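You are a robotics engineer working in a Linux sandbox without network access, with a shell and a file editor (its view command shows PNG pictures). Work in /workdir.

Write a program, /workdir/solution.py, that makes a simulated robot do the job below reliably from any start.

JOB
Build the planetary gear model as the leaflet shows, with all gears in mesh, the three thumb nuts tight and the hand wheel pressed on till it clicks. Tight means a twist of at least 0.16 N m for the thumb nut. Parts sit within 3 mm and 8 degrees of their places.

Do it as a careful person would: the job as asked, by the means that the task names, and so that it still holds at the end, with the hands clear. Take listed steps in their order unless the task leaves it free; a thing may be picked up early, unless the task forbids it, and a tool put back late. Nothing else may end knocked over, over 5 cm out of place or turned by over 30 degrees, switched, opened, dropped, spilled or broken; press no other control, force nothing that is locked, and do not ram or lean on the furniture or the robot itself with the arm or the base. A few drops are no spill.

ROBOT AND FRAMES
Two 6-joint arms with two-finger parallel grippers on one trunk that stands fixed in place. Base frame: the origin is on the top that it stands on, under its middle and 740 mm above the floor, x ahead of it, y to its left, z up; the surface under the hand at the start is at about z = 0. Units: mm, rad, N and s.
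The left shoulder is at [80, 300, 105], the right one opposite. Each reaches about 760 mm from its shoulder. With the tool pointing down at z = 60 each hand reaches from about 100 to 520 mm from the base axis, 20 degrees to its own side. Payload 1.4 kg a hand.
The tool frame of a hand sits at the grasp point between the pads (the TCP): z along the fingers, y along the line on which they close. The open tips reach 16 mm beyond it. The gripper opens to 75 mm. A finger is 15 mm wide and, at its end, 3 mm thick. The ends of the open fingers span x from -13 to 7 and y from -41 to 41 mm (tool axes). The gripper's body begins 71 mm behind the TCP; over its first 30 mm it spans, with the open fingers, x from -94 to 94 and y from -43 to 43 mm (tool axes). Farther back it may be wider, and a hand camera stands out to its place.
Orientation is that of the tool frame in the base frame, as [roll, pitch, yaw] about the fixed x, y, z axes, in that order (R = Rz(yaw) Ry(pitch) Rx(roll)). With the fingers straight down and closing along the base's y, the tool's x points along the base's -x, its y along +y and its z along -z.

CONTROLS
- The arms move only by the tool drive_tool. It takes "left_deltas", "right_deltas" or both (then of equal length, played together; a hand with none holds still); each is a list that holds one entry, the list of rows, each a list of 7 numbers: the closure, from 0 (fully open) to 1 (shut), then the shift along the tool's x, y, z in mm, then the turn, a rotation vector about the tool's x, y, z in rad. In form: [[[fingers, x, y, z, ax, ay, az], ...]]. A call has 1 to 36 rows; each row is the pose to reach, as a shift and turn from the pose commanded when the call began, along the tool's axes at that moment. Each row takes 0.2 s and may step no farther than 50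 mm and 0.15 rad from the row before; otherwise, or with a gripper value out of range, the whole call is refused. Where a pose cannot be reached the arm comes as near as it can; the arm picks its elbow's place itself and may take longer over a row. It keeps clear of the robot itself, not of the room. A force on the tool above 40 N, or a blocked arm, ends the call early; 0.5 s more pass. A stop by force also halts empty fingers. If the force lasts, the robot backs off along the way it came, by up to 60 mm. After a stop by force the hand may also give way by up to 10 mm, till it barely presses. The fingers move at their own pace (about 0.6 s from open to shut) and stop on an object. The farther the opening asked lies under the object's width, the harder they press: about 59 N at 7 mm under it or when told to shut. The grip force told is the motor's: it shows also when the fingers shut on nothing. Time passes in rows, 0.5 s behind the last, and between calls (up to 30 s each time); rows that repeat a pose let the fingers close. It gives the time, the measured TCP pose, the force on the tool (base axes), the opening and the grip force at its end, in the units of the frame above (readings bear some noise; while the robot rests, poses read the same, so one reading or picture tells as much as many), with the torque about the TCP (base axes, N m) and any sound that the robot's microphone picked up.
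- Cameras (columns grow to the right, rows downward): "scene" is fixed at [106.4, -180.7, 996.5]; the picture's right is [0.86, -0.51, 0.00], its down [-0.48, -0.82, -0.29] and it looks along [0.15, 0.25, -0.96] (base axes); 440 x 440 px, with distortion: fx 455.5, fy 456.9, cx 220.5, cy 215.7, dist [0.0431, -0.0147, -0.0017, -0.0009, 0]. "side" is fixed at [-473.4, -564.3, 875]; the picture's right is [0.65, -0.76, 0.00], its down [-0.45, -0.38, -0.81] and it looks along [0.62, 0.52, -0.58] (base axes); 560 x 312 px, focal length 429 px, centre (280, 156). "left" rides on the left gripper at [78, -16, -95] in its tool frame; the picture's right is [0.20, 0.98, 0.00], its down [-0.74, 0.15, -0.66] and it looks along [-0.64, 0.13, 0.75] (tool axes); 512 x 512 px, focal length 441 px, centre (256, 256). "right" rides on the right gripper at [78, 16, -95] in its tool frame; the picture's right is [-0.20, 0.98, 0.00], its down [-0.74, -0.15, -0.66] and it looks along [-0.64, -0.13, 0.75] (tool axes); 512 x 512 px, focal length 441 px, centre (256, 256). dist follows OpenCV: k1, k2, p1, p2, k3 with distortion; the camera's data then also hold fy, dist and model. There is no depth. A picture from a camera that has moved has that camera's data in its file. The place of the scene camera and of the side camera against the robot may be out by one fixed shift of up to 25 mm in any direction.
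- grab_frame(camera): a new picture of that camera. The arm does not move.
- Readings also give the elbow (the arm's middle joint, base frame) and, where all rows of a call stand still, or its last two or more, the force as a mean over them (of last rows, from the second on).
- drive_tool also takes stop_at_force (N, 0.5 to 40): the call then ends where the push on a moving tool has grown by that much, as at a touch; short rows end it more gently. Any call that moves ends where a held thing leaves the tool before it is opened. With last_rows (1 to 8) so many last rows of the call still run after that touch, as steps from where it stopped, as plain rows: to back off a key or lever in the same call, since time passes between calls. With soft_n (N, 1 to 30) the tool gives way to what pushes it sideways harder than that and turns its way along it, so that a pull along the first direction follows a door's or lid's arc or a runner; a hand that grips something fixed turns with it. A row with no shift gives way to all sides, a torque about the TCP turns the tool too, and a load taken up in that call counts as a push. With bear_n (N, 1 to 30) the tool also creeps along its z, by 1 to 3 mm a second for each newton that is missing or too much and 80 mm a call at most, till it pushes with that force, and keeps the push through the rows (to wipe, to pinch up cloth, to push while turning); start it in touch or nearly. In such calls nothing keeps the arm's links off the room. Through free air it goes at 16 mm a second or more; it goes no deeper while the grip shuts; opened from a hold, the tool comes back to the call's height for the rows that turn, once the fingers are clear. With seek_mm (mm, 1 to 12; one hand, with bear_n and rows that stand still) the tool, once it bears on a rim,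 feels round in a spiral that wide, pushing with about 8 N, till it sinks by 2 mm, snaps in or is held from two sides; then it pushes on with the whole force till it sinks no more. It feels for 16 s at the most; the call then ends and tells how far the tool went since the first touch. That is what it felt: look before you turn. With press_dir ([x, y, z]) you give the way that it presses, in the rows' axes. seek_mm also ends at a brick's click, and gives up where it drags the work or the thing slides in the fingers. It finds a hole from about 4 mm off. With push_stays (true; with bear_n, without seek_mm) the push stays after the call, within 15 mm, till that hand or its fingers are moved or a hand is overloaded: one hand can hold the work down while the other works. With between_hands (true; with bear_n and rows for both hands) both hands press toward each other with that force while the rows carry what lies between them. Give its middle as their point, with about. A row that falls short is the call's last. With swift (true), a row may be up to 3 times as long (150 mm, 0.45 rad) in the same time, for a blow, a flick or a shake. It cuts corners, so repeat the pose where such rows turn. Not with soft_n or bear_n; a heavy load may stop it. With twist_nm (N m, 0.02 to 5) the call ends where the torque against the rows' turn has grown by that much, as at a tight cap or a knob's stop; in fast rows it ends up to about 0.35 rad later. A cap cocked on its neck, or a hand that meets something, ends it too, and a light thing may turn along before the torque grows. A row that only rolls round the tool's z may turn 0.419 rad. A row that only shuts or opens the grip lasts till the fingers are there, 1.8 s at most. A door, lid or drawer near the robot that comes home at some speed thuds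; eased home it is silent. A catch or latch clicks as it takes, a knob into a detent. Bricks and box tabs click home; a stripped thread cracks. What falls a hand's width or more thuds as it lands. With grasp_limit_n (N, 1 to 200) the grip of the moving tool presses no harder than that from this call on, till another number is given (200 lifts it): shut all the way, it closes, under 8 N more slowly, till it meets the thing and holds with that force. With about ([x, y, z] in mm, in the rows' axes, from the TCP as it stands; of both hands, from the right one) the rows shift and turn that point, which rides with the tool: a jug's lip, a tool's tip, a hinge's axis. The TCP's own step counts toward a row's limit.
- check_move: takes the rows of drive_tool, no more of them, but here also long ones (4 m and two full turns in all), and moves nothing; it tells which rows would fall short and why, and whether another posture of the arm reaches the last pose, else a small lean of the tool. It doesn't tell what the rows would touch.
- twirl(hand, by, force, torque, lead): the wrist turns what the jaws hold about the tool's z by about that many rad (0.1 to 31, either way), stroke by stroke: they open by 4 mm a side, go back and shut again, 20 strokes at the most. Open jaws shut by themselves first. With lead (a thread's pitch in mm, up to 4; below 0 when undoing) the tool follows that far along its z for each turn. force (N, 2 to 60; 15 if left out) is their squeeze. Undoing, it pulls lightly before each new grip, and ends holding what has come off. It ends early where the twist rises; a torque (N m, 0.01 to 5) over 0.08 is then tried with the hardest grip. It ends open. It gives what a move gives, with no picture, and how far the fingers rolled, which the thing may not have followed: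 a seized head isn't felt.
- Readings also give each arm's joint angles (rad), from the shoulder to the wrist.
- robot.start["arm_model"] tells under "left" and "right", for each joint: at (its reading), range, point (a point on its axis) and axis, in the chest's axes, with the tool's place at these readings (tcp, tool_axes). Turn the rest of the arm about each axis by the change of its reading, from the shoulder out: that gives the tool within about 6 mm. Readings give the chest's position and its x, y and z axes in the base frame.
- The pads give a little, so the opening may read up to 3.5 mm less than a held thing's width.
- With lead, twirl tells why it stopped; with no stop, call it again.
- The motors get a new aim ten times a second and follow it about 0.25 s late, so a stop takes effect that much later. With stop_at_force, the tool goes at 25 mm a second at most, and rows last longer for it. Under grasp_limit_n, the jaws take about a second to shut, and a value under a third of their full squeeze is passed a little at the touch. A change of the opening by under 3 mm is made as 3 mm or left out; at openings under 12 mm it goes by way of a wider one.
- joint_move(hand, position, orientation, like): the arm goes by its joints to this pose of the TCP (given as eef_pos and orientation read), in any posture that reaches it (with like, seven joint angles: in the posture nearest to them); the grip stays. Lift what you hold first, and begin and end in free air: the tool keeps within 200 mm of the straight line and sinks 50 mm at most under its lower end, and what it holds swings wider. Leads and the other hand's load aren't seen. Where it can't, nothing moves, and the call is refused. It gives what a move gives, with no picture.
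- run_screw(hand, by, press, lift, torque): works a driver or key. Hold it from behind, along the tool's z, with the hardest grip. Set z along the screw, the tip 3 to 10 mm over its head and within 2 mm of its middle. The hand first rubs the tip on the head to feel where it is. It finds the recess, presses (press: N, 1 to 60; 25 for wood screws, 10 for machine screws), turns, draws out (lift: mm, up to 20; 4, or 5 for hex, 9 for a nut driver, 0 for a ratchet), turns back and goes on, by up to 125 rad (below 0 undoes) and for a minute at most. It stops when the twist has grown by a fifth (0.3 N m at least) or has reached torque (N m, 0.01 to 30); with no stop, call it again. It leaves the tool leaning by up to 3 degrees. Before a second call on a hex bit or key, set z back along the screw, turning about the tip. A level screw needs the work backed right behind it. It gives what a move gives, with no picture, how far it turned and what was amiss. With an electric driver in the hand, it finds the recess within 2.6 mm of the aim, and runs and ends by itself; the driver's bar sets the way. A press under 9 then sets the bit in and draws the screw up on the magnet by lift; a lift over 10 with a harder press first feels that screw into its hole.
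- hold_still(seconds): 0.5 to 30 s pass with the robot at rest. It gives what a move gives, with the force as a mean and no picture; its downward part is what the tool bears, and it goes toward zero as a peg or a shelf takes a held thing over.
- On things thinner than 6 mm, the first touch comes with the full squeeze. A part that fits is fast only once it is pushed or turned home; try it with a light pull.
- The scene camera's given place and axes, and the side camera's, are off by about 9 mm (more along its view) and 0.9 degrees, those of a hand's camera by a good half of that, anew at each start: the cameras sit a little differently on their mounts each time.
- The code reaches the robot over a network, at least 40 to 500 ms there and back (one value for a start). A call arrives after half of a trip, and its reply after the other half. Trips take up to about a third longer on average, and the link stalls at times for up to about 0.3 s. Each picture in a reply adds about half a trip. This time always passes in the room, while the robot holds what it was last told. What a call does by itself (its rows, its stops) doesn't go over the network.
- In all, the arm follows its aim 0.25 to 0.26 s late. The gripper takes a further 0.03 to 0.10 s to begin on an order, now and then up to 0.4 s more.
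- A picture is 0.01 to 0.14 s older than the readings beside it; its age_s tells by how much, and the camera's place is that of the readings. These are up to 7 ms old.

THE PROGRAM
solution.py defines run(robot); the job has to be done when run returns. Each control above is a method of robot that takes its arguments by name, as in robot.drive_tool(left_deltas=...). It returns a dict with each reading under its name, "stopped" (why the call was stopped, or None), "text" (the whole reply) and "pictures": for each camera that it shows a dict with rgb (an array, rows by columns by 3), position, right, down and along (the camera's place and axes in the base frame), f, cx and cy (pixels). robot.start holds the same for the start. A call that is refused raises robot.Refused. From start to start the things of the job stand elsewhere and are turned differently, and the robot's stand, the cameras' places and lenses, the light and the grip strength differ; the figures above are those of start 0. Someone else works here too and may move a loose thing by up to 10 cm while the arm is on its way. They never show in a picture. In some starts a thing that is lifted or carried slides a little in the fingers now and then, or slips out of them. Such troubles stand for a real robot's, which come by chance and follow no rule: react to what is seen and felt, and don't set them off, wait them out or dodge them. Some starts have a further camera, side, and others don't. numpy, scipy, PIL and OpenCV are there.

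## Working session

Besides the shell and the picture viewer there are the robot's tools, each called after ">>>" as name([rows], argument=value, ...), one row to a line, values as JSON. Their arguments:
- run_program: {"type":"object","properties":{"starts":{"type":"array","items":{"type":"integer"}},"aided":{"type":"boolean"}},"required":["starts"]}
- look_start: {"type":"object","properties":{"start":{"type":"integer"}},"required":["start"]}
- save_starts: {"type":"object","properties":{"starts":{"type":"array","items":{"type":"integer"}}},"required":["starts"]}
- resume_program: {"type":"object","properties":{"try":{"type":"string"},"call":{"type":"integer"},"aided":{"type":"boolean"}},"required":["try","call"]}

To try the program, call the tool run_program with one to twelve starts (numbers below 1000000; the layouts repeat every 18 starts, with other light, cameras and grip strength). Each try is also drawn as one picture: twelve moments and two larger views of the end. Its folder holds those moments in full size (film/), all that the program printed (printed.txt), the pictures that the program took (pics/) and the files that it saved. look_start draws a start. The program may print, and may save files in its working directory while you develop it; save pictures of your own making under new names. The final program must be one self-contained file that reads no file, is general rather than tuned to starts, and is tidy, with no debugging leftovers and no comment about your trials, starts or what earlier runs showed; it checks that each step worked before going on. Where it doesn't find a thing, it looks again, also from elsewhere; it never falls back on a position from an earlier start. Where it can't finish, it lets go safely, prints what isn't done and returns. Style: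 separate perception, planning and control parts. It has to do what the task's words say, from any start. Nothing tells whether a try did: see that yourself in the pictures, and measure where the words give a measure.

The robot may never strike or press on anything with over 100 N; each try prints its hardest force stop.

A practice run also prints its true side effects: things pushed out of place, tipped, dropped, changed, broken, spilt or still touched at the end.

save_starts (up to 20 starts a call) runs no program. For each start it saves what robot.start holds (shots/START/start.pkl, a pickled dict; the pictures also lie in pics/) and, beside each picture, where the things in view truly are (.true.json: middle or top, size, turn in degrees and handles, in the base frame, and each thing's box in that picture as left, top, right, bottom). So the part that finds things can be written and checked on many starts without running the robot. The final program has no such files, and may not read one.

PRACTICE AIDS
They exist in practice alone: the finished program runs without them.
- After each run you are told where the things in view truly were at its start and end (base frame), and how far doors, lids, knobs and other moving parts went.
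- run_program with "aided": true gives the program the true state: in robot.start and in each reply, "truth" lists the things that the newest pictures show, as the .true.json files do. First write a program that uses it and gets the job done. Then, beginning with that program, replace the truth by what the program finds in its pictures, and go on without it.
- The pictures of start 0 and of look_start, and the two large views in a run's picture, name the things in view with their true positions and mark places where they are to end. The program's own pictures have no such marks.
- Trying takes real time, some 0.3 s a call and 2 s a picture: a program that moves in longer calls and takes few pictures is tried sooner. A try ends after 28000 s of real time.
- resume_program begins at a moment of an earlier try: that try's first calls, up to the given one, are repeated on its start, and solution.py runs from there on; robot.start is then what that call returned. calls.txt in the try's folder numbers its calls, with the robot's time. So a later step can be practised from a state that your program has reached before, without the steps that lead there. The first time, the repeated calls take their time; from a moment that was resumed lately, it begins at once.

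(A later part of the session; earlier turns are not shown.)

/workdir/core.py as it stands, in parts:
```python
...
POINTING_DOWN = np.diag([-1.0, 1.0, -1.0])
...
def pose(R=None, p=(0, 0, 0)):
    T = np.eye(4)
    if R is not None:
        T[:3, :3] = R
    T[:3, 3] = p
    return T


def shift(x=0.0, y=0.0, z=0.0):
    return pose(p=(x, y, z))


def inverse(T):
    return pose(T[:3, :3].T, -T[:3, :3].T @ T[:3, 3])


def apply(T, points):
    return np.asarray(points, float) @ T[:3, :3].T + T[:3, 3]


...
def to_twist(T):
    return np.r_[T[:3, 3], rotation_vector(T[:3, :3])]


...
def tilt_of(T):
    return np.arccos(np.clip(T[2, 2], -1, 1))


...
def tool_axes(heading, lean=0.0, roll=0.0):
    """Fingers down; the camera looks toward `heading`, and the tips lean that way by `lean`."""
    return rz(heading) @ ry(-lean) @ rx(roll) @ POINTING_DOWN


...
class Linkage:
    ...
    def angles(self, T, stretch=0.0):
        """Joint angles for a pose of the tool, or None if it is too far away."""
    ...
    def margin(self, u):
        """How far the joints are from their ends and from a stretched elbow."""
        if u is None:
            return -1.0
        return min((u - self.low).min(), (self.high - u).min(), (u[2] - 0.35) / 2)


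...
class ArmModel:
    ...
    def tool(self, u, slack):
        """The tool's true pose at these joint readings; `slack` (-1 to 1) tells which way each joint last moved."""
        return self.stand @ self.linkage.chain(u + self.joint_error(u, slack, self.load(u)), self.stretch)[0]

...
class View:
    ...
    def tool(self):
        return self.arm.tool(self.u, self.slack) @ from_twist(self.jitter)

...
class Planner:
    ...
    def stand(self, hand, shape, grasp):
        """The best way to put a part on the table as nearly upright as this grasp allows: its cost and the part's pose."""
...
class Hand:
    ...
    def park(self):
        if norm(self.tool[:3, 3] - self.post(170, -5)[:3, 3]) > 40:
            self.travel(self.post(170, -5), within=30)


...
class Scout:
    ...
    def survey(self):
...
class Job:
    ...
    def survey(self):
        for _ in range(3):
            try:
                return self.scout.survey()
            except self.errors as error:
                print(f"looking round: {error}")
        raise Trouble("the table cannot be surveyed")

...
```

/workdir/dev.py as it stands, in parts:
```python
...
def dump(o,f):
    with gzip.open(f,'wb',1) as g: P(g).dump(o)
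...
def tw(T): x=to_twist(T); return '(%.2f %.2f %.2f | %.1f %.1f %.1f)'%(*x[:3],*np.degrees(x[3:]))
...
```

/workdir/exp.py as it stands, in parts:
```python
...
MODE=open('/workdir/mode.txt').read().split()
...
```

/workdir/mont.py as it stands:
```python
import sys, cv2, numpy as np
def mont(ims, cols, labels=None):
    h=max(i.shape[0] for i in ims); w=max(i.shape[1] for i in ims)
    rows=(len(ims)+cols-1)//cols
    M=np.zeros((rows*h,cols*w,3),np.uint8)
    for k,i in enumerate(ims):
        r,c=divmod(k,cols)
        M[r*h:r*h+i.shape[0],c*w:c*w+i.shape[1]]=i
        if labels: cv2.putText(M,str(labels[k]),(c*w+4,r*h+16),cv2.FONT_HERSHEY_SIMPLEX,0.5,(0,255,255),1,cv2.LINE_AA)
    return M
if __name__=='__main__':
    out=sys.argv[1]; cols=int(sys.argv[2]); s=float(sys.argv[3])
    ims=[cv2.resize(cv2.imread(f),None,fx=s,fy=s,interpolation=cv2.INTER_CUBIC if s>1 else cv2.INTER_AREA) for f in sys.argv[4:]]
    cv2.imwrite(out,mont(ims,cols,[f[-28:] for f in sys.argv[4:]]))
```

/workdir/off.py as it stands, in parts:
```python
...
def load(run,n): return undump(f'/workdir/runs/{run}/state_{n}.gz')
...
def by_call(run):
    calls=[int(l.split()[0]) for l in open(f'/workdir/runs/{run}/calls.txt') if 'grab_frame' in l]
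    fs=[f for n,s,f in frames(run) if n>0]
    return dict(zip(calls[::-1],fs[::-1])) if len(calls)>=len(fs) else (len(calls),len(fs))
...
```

```bash
cd /workdir; grep '^\[6[45][0-9]\]\|^\[68[0-9]\]' runs/039_start78/log.txt | cut -c1-330 | head -40; sed -n '654p;655p;656p;657p' runs/039_start78/calls.txt | cut -c1-400; cat src/10*.py | sed -n 75,156p
```

```text
[640] look right jit (-0.06 -0.22 0.04 | -0.0 0.0 0.1) BASE -1.00 thum:0.66 thum:0.69 slee:0.62 slee:0.25
[642] look right jit (-0.29 0.09 -0.26 | -0.0 -0.1 -0.0) BASE -1.00 thum:0.66 slee:0.53 slee:0.34
[642]   -> sleeve(373,-122,12.1 t90|0.97/8)
[642] ##### recovered bridge(427,202,19.9 t0|4.75/17) hand wh(426,-292,5.8 t0|4.38/16) sleeve(373,-122,12.1 t90|0.97/8) thumb n(463,-171,5.6 t0|3.83/22) thumb n(462,-231,5.6 t0|3.69/21) thumb n(489,-345,0.8 t6|1.78/8)
[642] ===== sleeve on post 3  t=904 cpu=102 real=1345 mem=397
[642] take right sleeve(373,-122,12.1 t90|0.97/8) cost 12.8 RELAY [ 198.65 -175.56   19.08] tilt 0.68
[644] look right jit (0.04 0.00 -0.00 | 0.0 0.0 -0.0) BASE -1.00 slee:0.60
[645]   move [-0.5 -0.4 -0.6] F [-0.2 -0.2  0.4]
[646] look right jit (-0.20 0.03 -0.16 | -0.0 -0.0 0.0) BASE -1.00 slee:0.64
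[647]   grip 23.0  F[-0.6 -0.1 -0.2] T[-0.02 -0.03 -0.03] w23.0
[648]   move [-0.3  0.1  1.2] F [-0.5 -0.1  0.8]
[649]   move [0.3 0.8 2.7] F [ 1.9 -2.4  7. ]
[650]   move [0.4 0.9 2.2] F [-1.2 -2.  11.8]
[651]   grip 0.0  F[-0.8 -1.5 11.4] T[-1.22 -0.33 -0.19] w12.2
[652]   move [ 1.3  0.6 -5.4] F [-0.3  0.3 -1.1] (48.42 -158.88 19.49 | -87.9 -17.9 -2.2)
[652] set_down [ 198.65 -175.56   19.08] 12.788685513548458
[654] !! drive_tool None ['right hand out of reach, approached as far as the arm can']
[657] !! drive_tool None ['right hand out of reach, approached as far as the arm can']
[681] look right jit (0.00 0.00 0.00 | 0.0 0.0 0.0) BASE -1.00 
[681]  held 0.71 seen 0.56 (0.00 0.00 0.00 | 0.0 0.0 0.0) part in base (-123.20 -216.93 12.68 | -2.1 -173.9 27.9)
[682]   move [-0.4  0.8 -1.4] F [0.8 0.3 0.5] (-126.59 -214.50 -1.72 | -1.8 -174.8 24.5)
[683]   move [-0.7  0.8  0.1] F [0.  0.  2.3] (-126.95 -214.45 -7.52 | -1.6 -174.7 23.4)
[684]   grip 20.2  F[-0.7  0.9  1.4] T[-0.02  0.03 -0.01] w20.0
[685] !! drive_tool None ['right hand out of reach, approached as far as the arm can']
[685]   move [ 1.5  0.3 -6.1] F [-0.1  0.4 -1.3]
[686]   grip 75.0  F[-1.4 -0.6 -0.9] T[-0.04  0.    0.  ] w75.1
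[686] search (array([ 197.93, -174.74,   17.79]),) ['sleeve']
[688] !! drive_tool None ['right hand out of reach, approached as far as the arm can']
[689] look right jit (0.00 0.00 0.00 | 0.0 0.0 0.0) BASE -1.00 
[689] confirm sleeve(195,-182,-0.1 t0|0.30/1) sleeve(194,-182,0.0 t0|0.27/1) sleeve(336,-120,8.4 t7|0.00/1)
654 928.0 s drive_tool
655 928.2 s check_move
656 928.3 s check_move
657 931.9 s drive_tool

def bearing_of(v):
    return np.arctan2(v[1], v[0])


def yaw_of(T):
    return bearing_of(T[:3, 0])


def tilt_of(T):
    return np.arccos(np.clip(T[2, 2], -1, 1))


def ray(angle):
    return np.array([np.cos(angle), np.sin(angle), 0.0])


def tool_axes(heading, lean=0.0, roll=0.0):
    """Fingers down; the camera looks toward `heading`, and the tips lean that way by `lean`."""
    return rz(heading) @ ry(-lean) @ rx(roll) @ POINTING_DOWN


def information(*sigmas):
    return np.diag(1 / np.square(sigmas))


class Linkage:
    """Closed-form kinematics of an arm: turns about z, y, y, y, x and z."""

    def __init__(self, model, chest):
        joints = [0, 1, 3, 4, 5, 6]
        point = np.array(model["point"])[joints] + chest
        axis = np.array(model["axis"])[joints]
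        tool = pose(Rotation.from_matrix(np.array(model["tool_axes"]).T).as_matrix(), np.array(model["tcp"]) + chest)
        wrist = point[5] + axis[5] * ((point[4] - point[5]) @ axis[5])
        self.foot = np.r_[point[0, :2], point[1, 2]]
        self.collar = norm(point[1] - self.foot)
        self.lengths = norm([point[2] - point[1], point[3] - point[2], wrist - point[3]], axis=1)
        self.hand = tool[:3, :3].T @ (tool[:3, 3] - wrist)
        sense = np.sign(np.sum(self.chain(self.angles(tool))[1] * axis, 1))
        travel = (np.array(model["range"])[joints] - np.array(model["at"])[joints, None]) * sense[:, None]
        self.low, self.high = (self.angles(tool)[:, None] + np.sort(travel)).T

    def chain(self, u, stretch=0.0):
        """The tool's pose, the joints' axes and a point on each of them."""
        upper, fore, neck = self.lengths + stretch
        out, side = ray(u[0]), ray(u[0] + PI / 2)
        pitch = np.cumsum(u[1:4])
        along = np.outer(np.cos(pitch), out) - np.outer(np.sin(pitch), UP)
        shoulder = self.foot + self.collar * out
        elbow = shoulder + upper * along[0]
        knuckle = elbow + fore * along[1]
        R = rz(u[0]) @ ry(pitch[2])
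        wrist = knuckle - neck * R[:, 2]
        R = R @ rx(u[4]) @ rz(u[5])
        axes = np.array([UP, side, side, side, along[2], R[:, 2]])
        R = R @ POINTING_DOWN
        return pose(R, wrist + R @ self.hand), axes, np.array([self.foot, shoulder, elbow, knuckle, wrist, wrist])

    def angles(self, T, stretch=0.0):
        """Joint angles for a pose of the tool, or None if it is too far away."""
        upper, fore, neck = self.lengths + stretch
        wrist = T[:3, 3] - T[:3, :3] @ self.hand - self.foot
        turn = bearing_of(wrist)
        M = rz(-turn) @ T[:3, :3] @ POINTING_DOWN
        pitch = np.arctan2(M[0, 2], M[2, 2])
        x = np.hypot(wrist[0], wrist[1]) - self.collar + neck * np.sin(pitch)
        z = wrist[2] + neck * np.cos(pitch)
        cosine = (x * x + z * z - upper ** 2 - fore ** 2) / (2 * upper * fore)
        if abs(cosine) > 1:
            return None
        bend = np.arccos(cosine)
        lift = -np.arctan2(z, x) - np.arctan2(fore * np.sin(bend), upper + fore * cosine)
        return np.array([turn, lift, bend, pitch - lift - bend,
                         -np.arcsin(np.clip(M[1, 2], -1, 1)), np.arctan2(M[1, 0], M[1, 1])])

    def margin(self, u):
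        """How far the joints are from their ends and from a stretched elbow."""
        if u is None:
            return -1.0
        return min((u - self.low).min(), (self.high - u).min(), (u[2] - 0.35) / 2)
```

View /workdir/runs/039_start78/film.png

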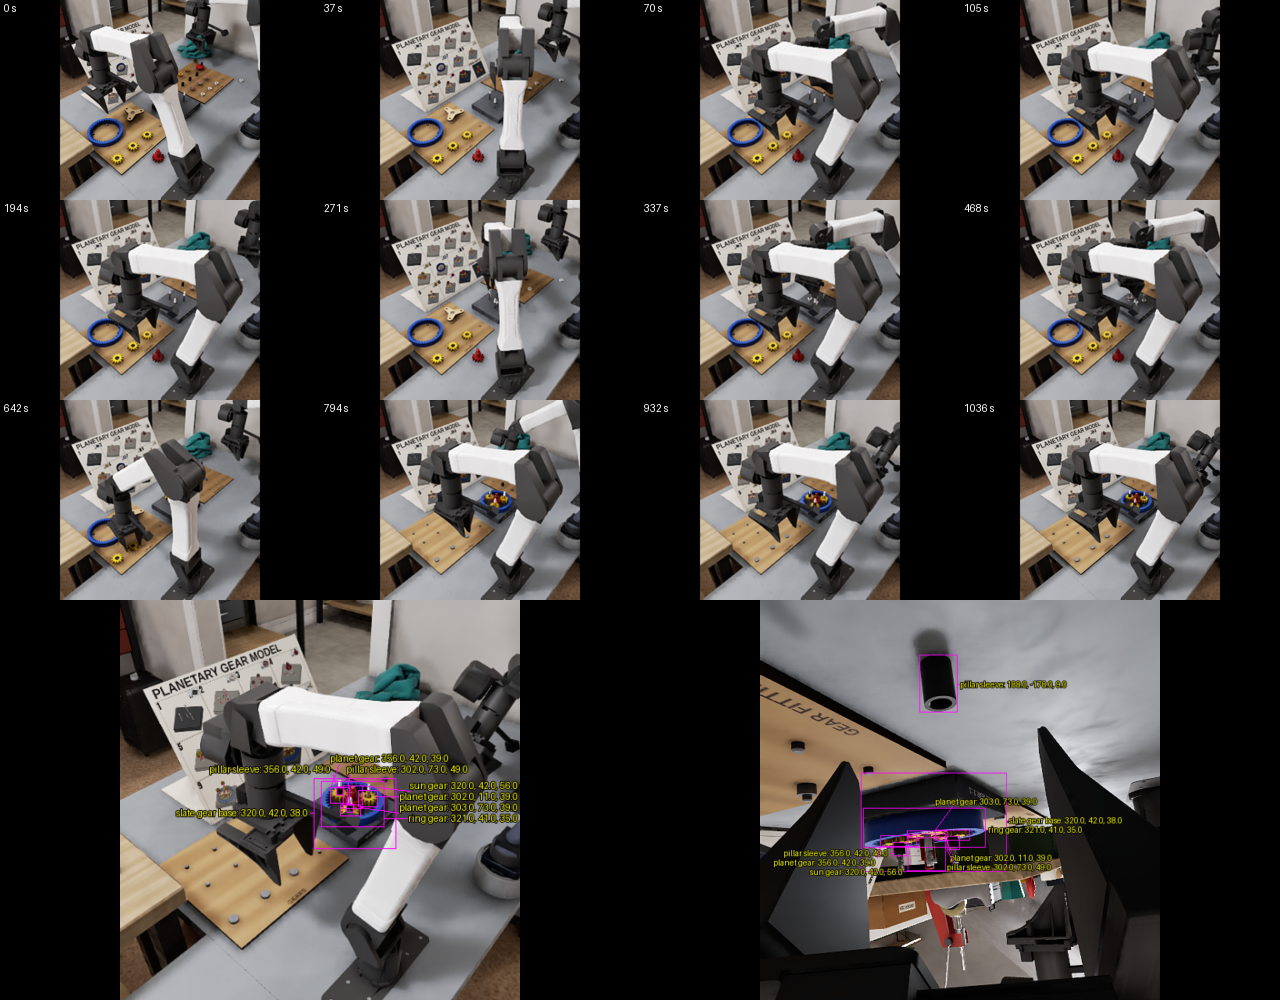

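```bash
cd /workdir; cat dev.py | head -70; ls runs/039_start78/*.gz | tr '\n' ' '; cat > o10.py <<'E'
from off import *
for n in (660,673,721,732):
    job=load('039_start78',n); h=job.hands[1]; print(n,h.u.round(2),h.tool[:3,3].round(0),'tilt %.2f'%tilt_of(h.tool@pose(POINTING_DOWN)),'tips dir',h.tool[:3,2].round(2),'x',h.tool[:3,0].round(2),'margin',h.linkage.margin(h.u))
print(h.linkage.low,h.linkage.high,h.linkage.foot,h.linkage.collar,h.linkage.lengths,h.linkage.hand)
E
python3 o10.py
```

```text
"""dev wrapper: logging, overlays, checkpoints"""
import sys,os,pickle,time,glob,gzip,traceback
sys.path.insert(0,'/workdir')
import core
from core import *
np.set_printoptions(precision=2,suppress=True,linewidth=220)
SH={s.name:s for s in LOOKS}
class Rec:
    def __init__(s,robot,n=0): s.robot,s.n,s.start,s.Refused,s.t=robot,n,robot.start,robot.Refused,0; s.truth=None; s.seen=set()
    def __getattr__(s,name):
        f=getattr(s.robot,name)
        def g(**k):
            s.n+=1; r=f(**k); s.t=r.get('time',s.t); s.truth=r.get('truth') or s.truth
            if r.get('stopped') or any('out of reach' in x for x in r): log('!!',name,r.get('stopped'),[x for x in r if 'out of reach' in x])
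            if name!='check_move':
                odd=[l for l in r['text'].split('\n') if l.strip() and not l.startswith(('time','left_','right_','chest','left joints','right joints','taken'))]
                new=[l for l in odd if l[:14] not in s.seen or any(w in l.lower() for w in ('sound','heard','click','thud','crack'))]
                s.seen|={l[:14] for l in odd}
                if new: log('TEXT',name,new,[x for x in r if not x.startswith(('left_','right_','chest'))])
            return r
        return g
R=None
def log(*a): print('[%d]'%(R.n if R else 0),*a,flush=True)
class P(pickle.Pickler):
    def persistent_id(s,o):
        if isinstance(o,Rec): return 'robot'
        if isinstance(o,Shape) and o.name in SH: return o.name
class U(pickle.Unpickler):
    def persistent_load(s,i): return R if i=='robot' else SH[i]
    def find_class(s,m,n): return R.Refused if n=='Refused' else super().find_class(m,n)
def dump(o,f):
    with gzip.open(f,'wb',1) as g: P(g).dump(o)
def undump(f):
    with gzip.open(f,'rb') as g: return U(g).load()
def overlay(view,items,tag):
    pic=view.picture; s=2
    im=cv2.resize((255*(pic.rgb[:,:,::-1]/255.)**.7).astype(np.uint8),None,fx=s,fy=s,interpolation=cv2.INTER_CUBIC)
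    for k,(shape,T,col) in enumerate(items):
        E=pic.visible(shape,T,[(a,b) for j,(a,b,_) in enumerate(items) if j!=k])[0]
        for p in pic.project(apply(T,E[:,:3])): cv2.circle(im,tuple((((p+.5)*s-.5)*16).astype(int)),12,col,-1,cv2.LINE_AA,4)
    os.makedirs('ov',exist_ok=True); cv2.imwrite('ov/%04d_%s.jpg'%(R.n,tag),im[::-1,::-1])
def wrapm(cls,name,before=None,after=None):
    f=getattr(cls,name)
    def g(*a,**k):
        if before: before(*a,**k)
        r=f(*a,**k)
        if after: after(r,*a,**k)
        return r
    setattr(cls,name,g)
def tw(T): x=to_twist(T); return '(%.2f %.2f %.2f | %.1f %.1f %.1f)'%(*x[:3],*np.degrees(x[3:]))
def where(t): return '%s(%.0f,%.0f,%.1f t%.0f|%.2f/%d)'%(t.shape.name[:7],*t.position,np.degrees(tilt_of(t.pose)),trust(t),len(t.scores))
def state(h): return 'F%s T%s w%.1f'%(h.force,h.torque,h.opening)
def begin(robot):
    global R
    R=Rec(robot); job=None
    if 'arm_model' not in robot.start or robot.start['time']>0:
        f=open('/workdir/resume.txt').read().strip(); R.n=int(f.split('_')[-1].split('.')[0]); job=undump(f)
        log('resumed',f)
    return job or Job(R)
runs/039_start78/state_130.gz runs/039_start78/state_166.gz runs/039_start78/state_204.gz runs/039_start78/state_216.gz runs/039_start78/state_233.gz runs/039_start78/state_271.gz runs/039_start78/state_304.gz runs/039_start78/state_324.gz runs/039_start78/state_347.gz runs/039_start78/state_356.gz runs/039_start78/state_366.gz runs/039_start78/state_388.gz runs/039_start78/state_424.gz runs/039_start78/state_470.gz runs/039_start78/state_507.gz runs/039_start78/state_539.gz runs/039_start78/state_560.gz runs/039_start78/state_566.gz runs/039_start78/state_586.gz runs/039_start78/state_605.gz runs/039_start78/state_616.gz runs/039_start78/state_642.gz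 runs/039_start78/state_660.gz runs/039_start78/state_673.gz runs/039_start78/state_721.gz runs/039_start78/state_732.gz runs/039_start78/state_743.gz runs/039_start78/state_754.gz runs/039_start78/state_765.gz runs/039_start78/state_785.gz 660 [ 0.45 -2.28  2.27 -0.38  0.44  0.74] [ 194. -193.   76.] tilt 0.59 tips dir [ 0.14  0.54 -0.83] x [-0.21 -0.8  -0.56] margin 0.5429349107648846
673 [ 0.46 -2.28  2.26 -0.38  0.43  0.72] [ 194. -191.   79.] tilt 0.59 tips dir [ 0.15  0.54 -0.83] x [-0.21 -0.8  -0.56] margin 0.5537072822103513
721 [ 0.41 -2.3   2.39 -0.51  0.5   0.75] [ 195. -190.   52.] tilt 0.65 tips dir [ 0.16  0.59 -0.8 ] x [-0.21 -0.77 -0.61] margin 0.42188606549463836
732 [ 0.41 -2.3   2.39 -0.51  0.5   0.75] [ 195. -190.   52.] tilt 0.65 tips dir [ 0.16  0.59 -0.8 ] x [-0.21 -0.77 -0.61] margin 0.42188606549463836
[-2.58 -3.11 -0.21 -2.87 -1.54 -2.06] [3.02 0.49 2.81 0.21 1.54 2.06] [  60.1 -300.   104.9] 20.00024999843751 [264.01 252.25  73.93] [ 44.02   0.02 166.34]
```

```bash
cd /workdir; grep '^\[3[34][0-9]\]' runs/039_start84/log.txt | cut -c1-260 | head -24; cat > o10.py <<'E'
from off import *
from mont import mont
job=load('039_start84',343); h=job.hands[1]; print(h.u.round(2),h.tool[:3,3].round(0),h.reading[:3,3].round(0),'tilt %.2f'%tilt_of(h.tool@pose(POINTING_DOWN)),'tips dir',h.tool[:3,2].round(2),'x',h.tool[:3,0].round(2),'margin',h.linkage.margin(h.u))
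for a in job.scene.map.arms: print(a.side,tw(inverse(shift(*a.linkage.foot))@a.stand@shift(*a.linkage.foot)),np.degrees(a.offset).round(1))
fr=by_call('039_start84')
ims=[cv2.imread(fr[n])[::-1,::-1].copy() for n in sorted(fr) if 337<n<343]
ims+=[cv2.resize(cv2.imread(f),(512,512)) for f in sorted(glob.glob('runs/039_start84/pics/000_*.png')) if 'scene' in f or 'side' in f]
cv2.imwrite('view/a.png',mont(ims,2,['']*len(ims)))
E
python3 o10.py; ls runs/039_start84/film
```

```text
[337] take right spacer(34,-150,0.2 t0|0.68/4) cost 5.7 RELAY [126.   2.   0.] tilt 0.00
[342] look right jit (-0.00 -0.02 -0.02 | 0.0 -0.0 0.0) BASE -1.00 spac:0.70
[343] !! drive_tool stopped in row 3 (right hand): the force on the tool passed its limit at 59 N (the readings are from after the stop) (hand on the robot's body); the commanded pose is now the measured one []
[343] TROUBLE ("the right hand was stopped: stopped in row 3 (right hand): the force on the tool passed its limit at 59 N (the readings are from after the stop) (hand on the robot's body); the commanded pose is now the measured one",) <- build advance bring ta
[343] ##### recover spacer on post 2 None t=309 cpu=68 real=556 mem=258
[346]   grip 75.0  F[ 0.  -0.3 -0.1] T[ 0.    0.   -0.01] w74.9
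[347]   grip 75.0  F[-4.4  1.9 17.7] T[-0.79  0.08 -0.15] w74.9
[ 2.04 -1.99  2.11 -0.22 -0.04  1.11] [  35. -152.   69.] [  25. -130.   78.] tilt 0.01 tips dir [ 0.01  0.   -1.  ] x [ 1.   -0.    0.01] margin 0.4205570411517645
left (-7.51 1.34 -0.59 | 0.2 -0.6 0.0) [-0.6  0.3  0.2  0.7  0.4 -1. ]
right (3.90 0.51 -6.02 | -0.3 -0.7 0.0) [-1.  -0.5 -0.2  5.5  2.3  0.1]
00_0s.png
01_27s.png
02_57s.png
03_82s.png
04_136s.png
05_183s.png
06_246s.png
07_308s.png
08_387s.png
09_481s.png
10_635s.png
11_744s.png
```

View /workdir/view/a.png

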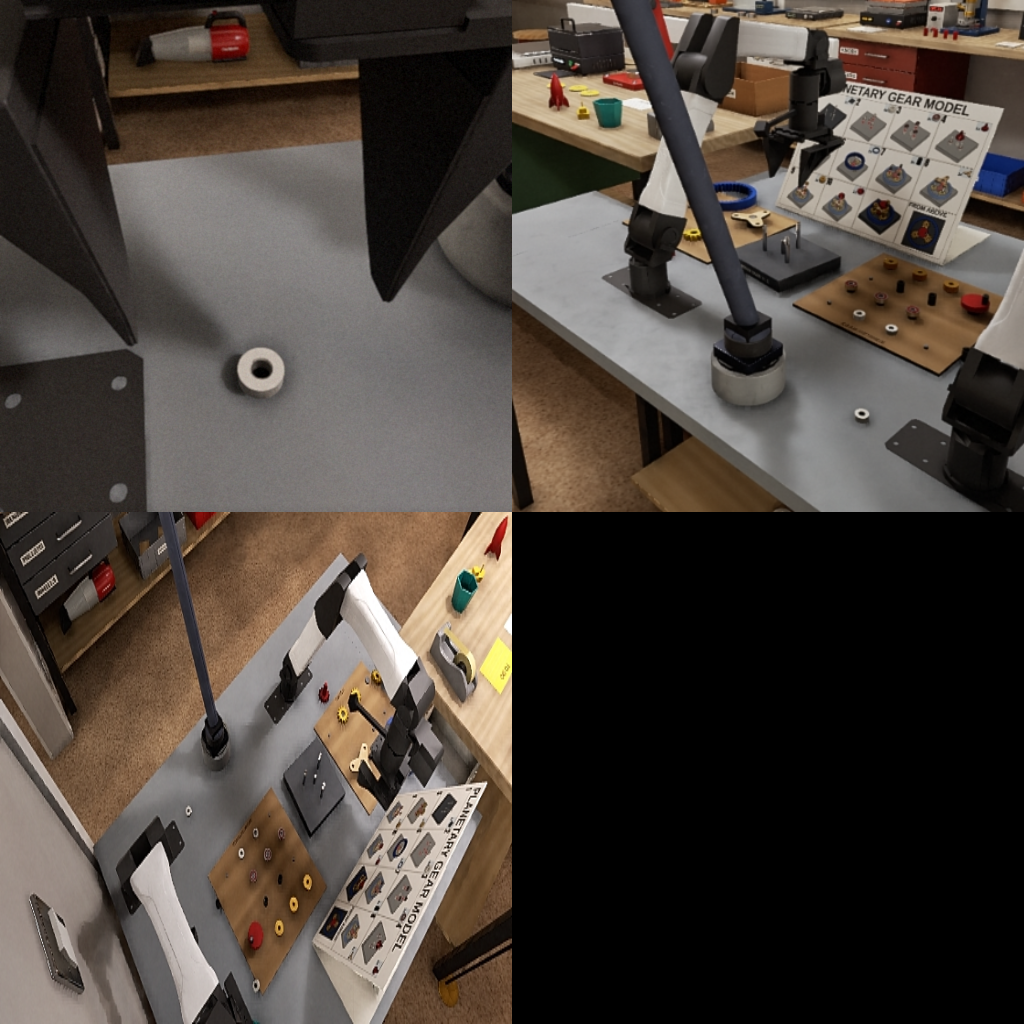

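```bash
cd /workdir; cat > o10.py <<'E'
import cv2,glob,json,numpy as np
from mont import mont
ims=[]
def pr(c,P):
    P=np.array(P,float)-c['position']; x,y,z=[P@np.array(c[k]) for k in ('right','down','along')]
    return np.c_[c['cx']+c['f']*x/z,c['cy']+c['f']*y/z]
for r in ('039_start84','039_start78','039_start86'):
  for f in sorted(glob.glob(f'runs/{r}/pics/000_s*.png')):
    c=json.load(open(f[:-3]+'json')); im=cv2.imread(f); print(f,c['position'],im.shape)
    for p in pr(c,[(0,0,z) for z in range(0,600,50)]): cv2.circle(im,tuple(p.astype(int)),2,(0,255,0),-1)
    o=np.zeros((480,560,3),np.uint8); o[:im.shape[0],:im.shape[1]]=im[:480,:560]; ims.append(o)
o=cv2.resize(cv2.imread('runs/039_start84/film/07_308s.png'),(560,480)); ims.append(o)
cv2.imwrite('view/a.png',mont(ims,3,['']*len(ims)))
E
python3 o10.py
```

```text
runs/039_start84/pics/000_scene.png [-482.0, -505.9, 557.6] (440, 440, 3)
runs/039_start84/pics/000_side.png [537.8, -286.7, 973.5] (312, 560, 3)
runs/039_start78/pics/000_scene.png [-165.3, 664.9, 669.3] (440, 440, 3)
runs/039_start78/pics/000_side.png [7.1, -23.2, 1048.7] (312, 560, 3)
runs/039_start86/pics/000_scene.png [-268.9, -629.6, 456.7] (440, 440, 3)
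runs/039_start86/pics/000_side.png [-31.9, 64.0, 982.6] (312, 560, 3)
```

View /workdir/view/a.png

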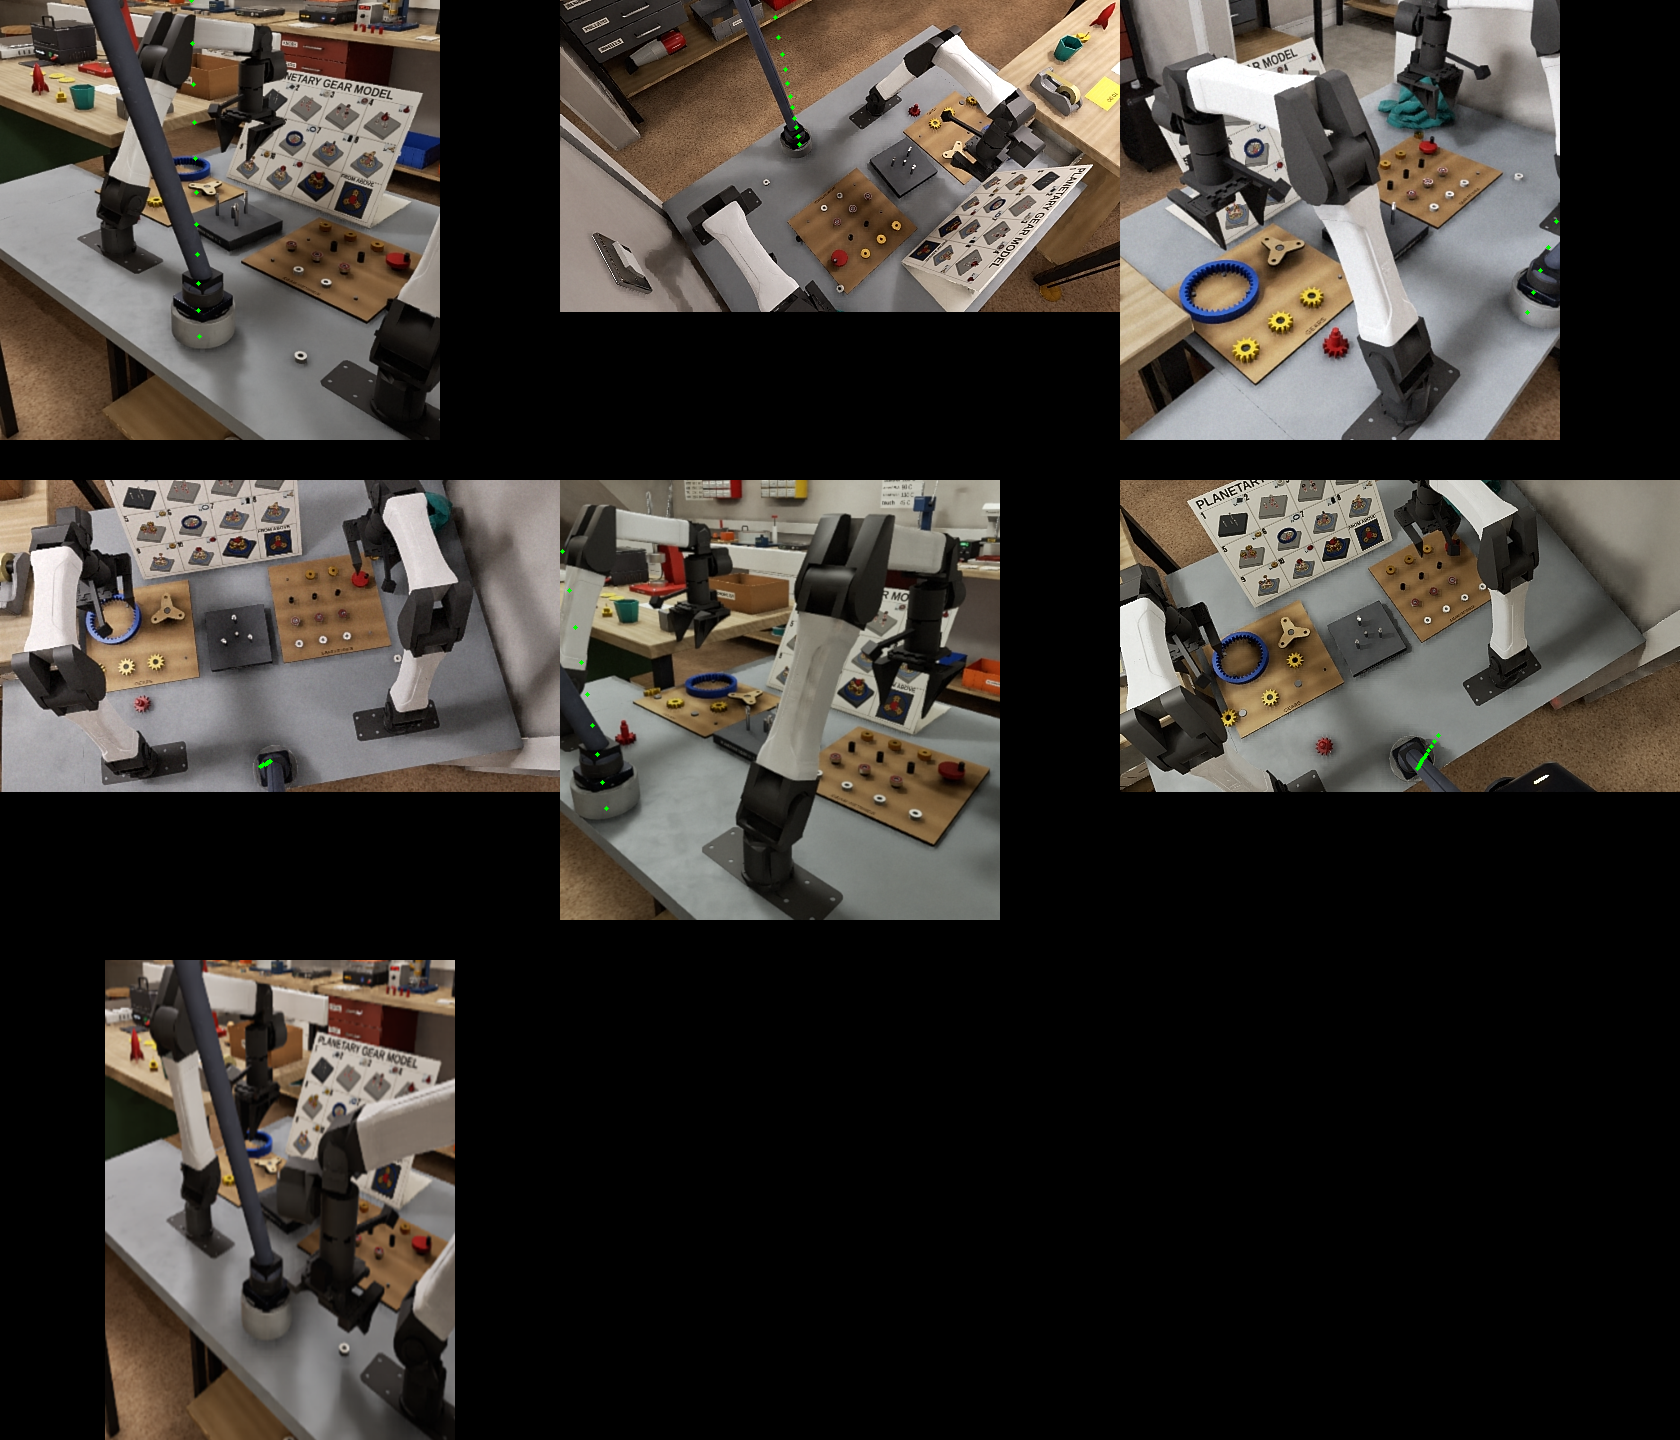

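```bash
cd /workdir; cat > o10.py <<'E'
from off import *
import json
from mont import mont
c=json.load(open('runs/039_start84/pics/000_scene.json'))
def pr(c,P):
    P=np.array(P,float)-c['position']; x,y,z=[P@np.array(c[k]) for k in ('right','down','along')]
    return np.c_[c['cx']+c['f']*x/z,c['cy']+c['f']*y/z]
im=cv2.imread('runs/039_start84/film/07_308s.png'); print(im.shape)
w=im.shape[0]; x0=(im.shape[1]-w)//2; im=cv2.resize(im[:,x0:x0+w],(1320,1320),interpolation=cv2.INTER_CUBIC)
im=(255*(im/255.)**.6).astype(np.uint8)
job=load('039_start84',343); h=job.hands[1]
for p in pr(c,apply(shift(14,-4,0)@h.tool,OPEN_HAND))*3: cv2.circle(im,tuple(p.astype(int)),2,(0,255,0),-1)
cv2.imwrite('view/a.png',im[400:,400:])
E
python3 o10.py
```

```text
(400, 640, 3)
```

View /workdir/view/a.png

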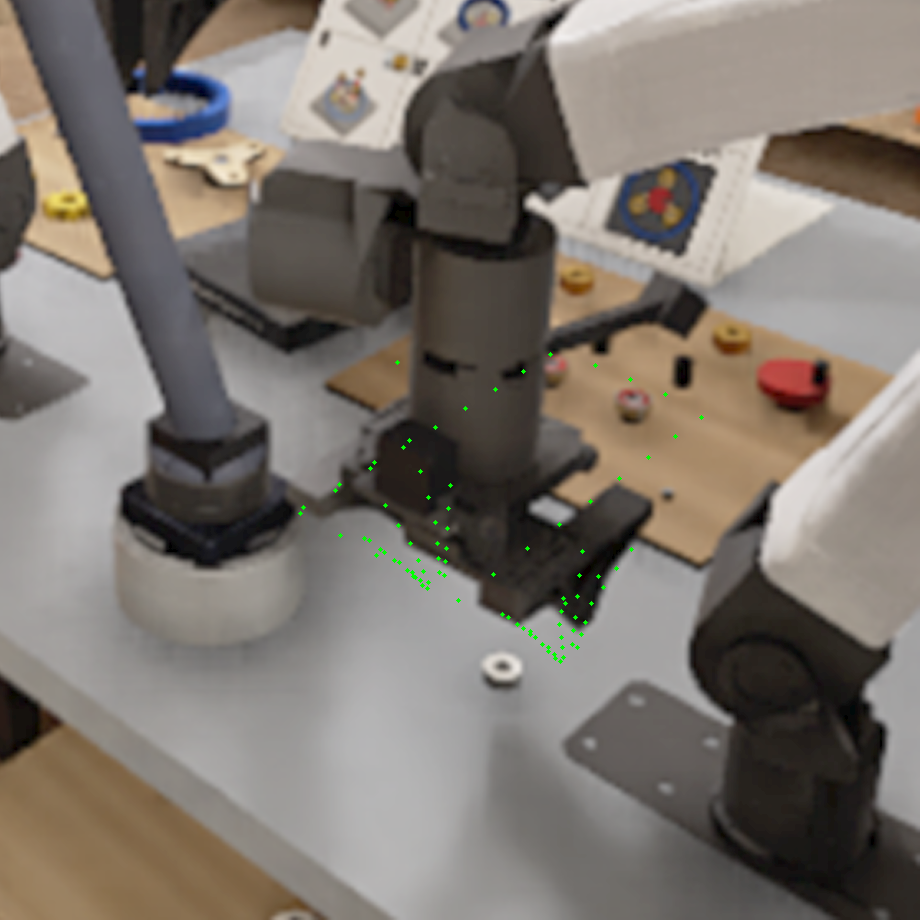

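```bash
cd /workdir; cat > exp.py.new <<'E'
E
rm exp.py.new; sed -i "s/        if not job.scene.base: job.survey()/        if 'raw' in MODE: return exec(open('\/workdir\/case.py').read(),{**globals(),**locals()})\n        if not job.scene.base: job.survey()/" exp.py; echo raw > mode.txt; cat > case.py <<'E'
h=job.hands[start%2]; rng=np.random.default_rng(start); out=[]
job.hands[1-start%2].park(); h.park()
while len(out)<900:
    near=start%4>=2
    ang=h.inward*rng.uniform(*( (0.7,2.2) if near else (-0.2,0.5)))
    reach=rng.uniform(*((110,330) if near else (40,260))); z=rng.uniform(0,150)
    R=tool_axes(ang+rng.uniform(-2,2),rng.uniform(-.75,.75)*(rng.random()<.7),rng.uniform(-.3,.3)*(rng.random()<.3))
    T=pose(R,(*(h.linkage.foot+reach*ray(ang))[:2],z)); u=h.linkage.angles(T)
    if h.linkage.margin(u)<.03: continue
    c=float(rng.choice([0,.7]))
    row=to_twist(inverse(h.reading)@T)
    t=h.robot.check_move(**{h.side+'_deltas':[[[c,*map(float,row)]]]})['text']
    out.append((h.side,u,c,t))
pickle.dump((out,h.linkage),open('self.pkl','wb'))
E
```

```text
(no output)
```

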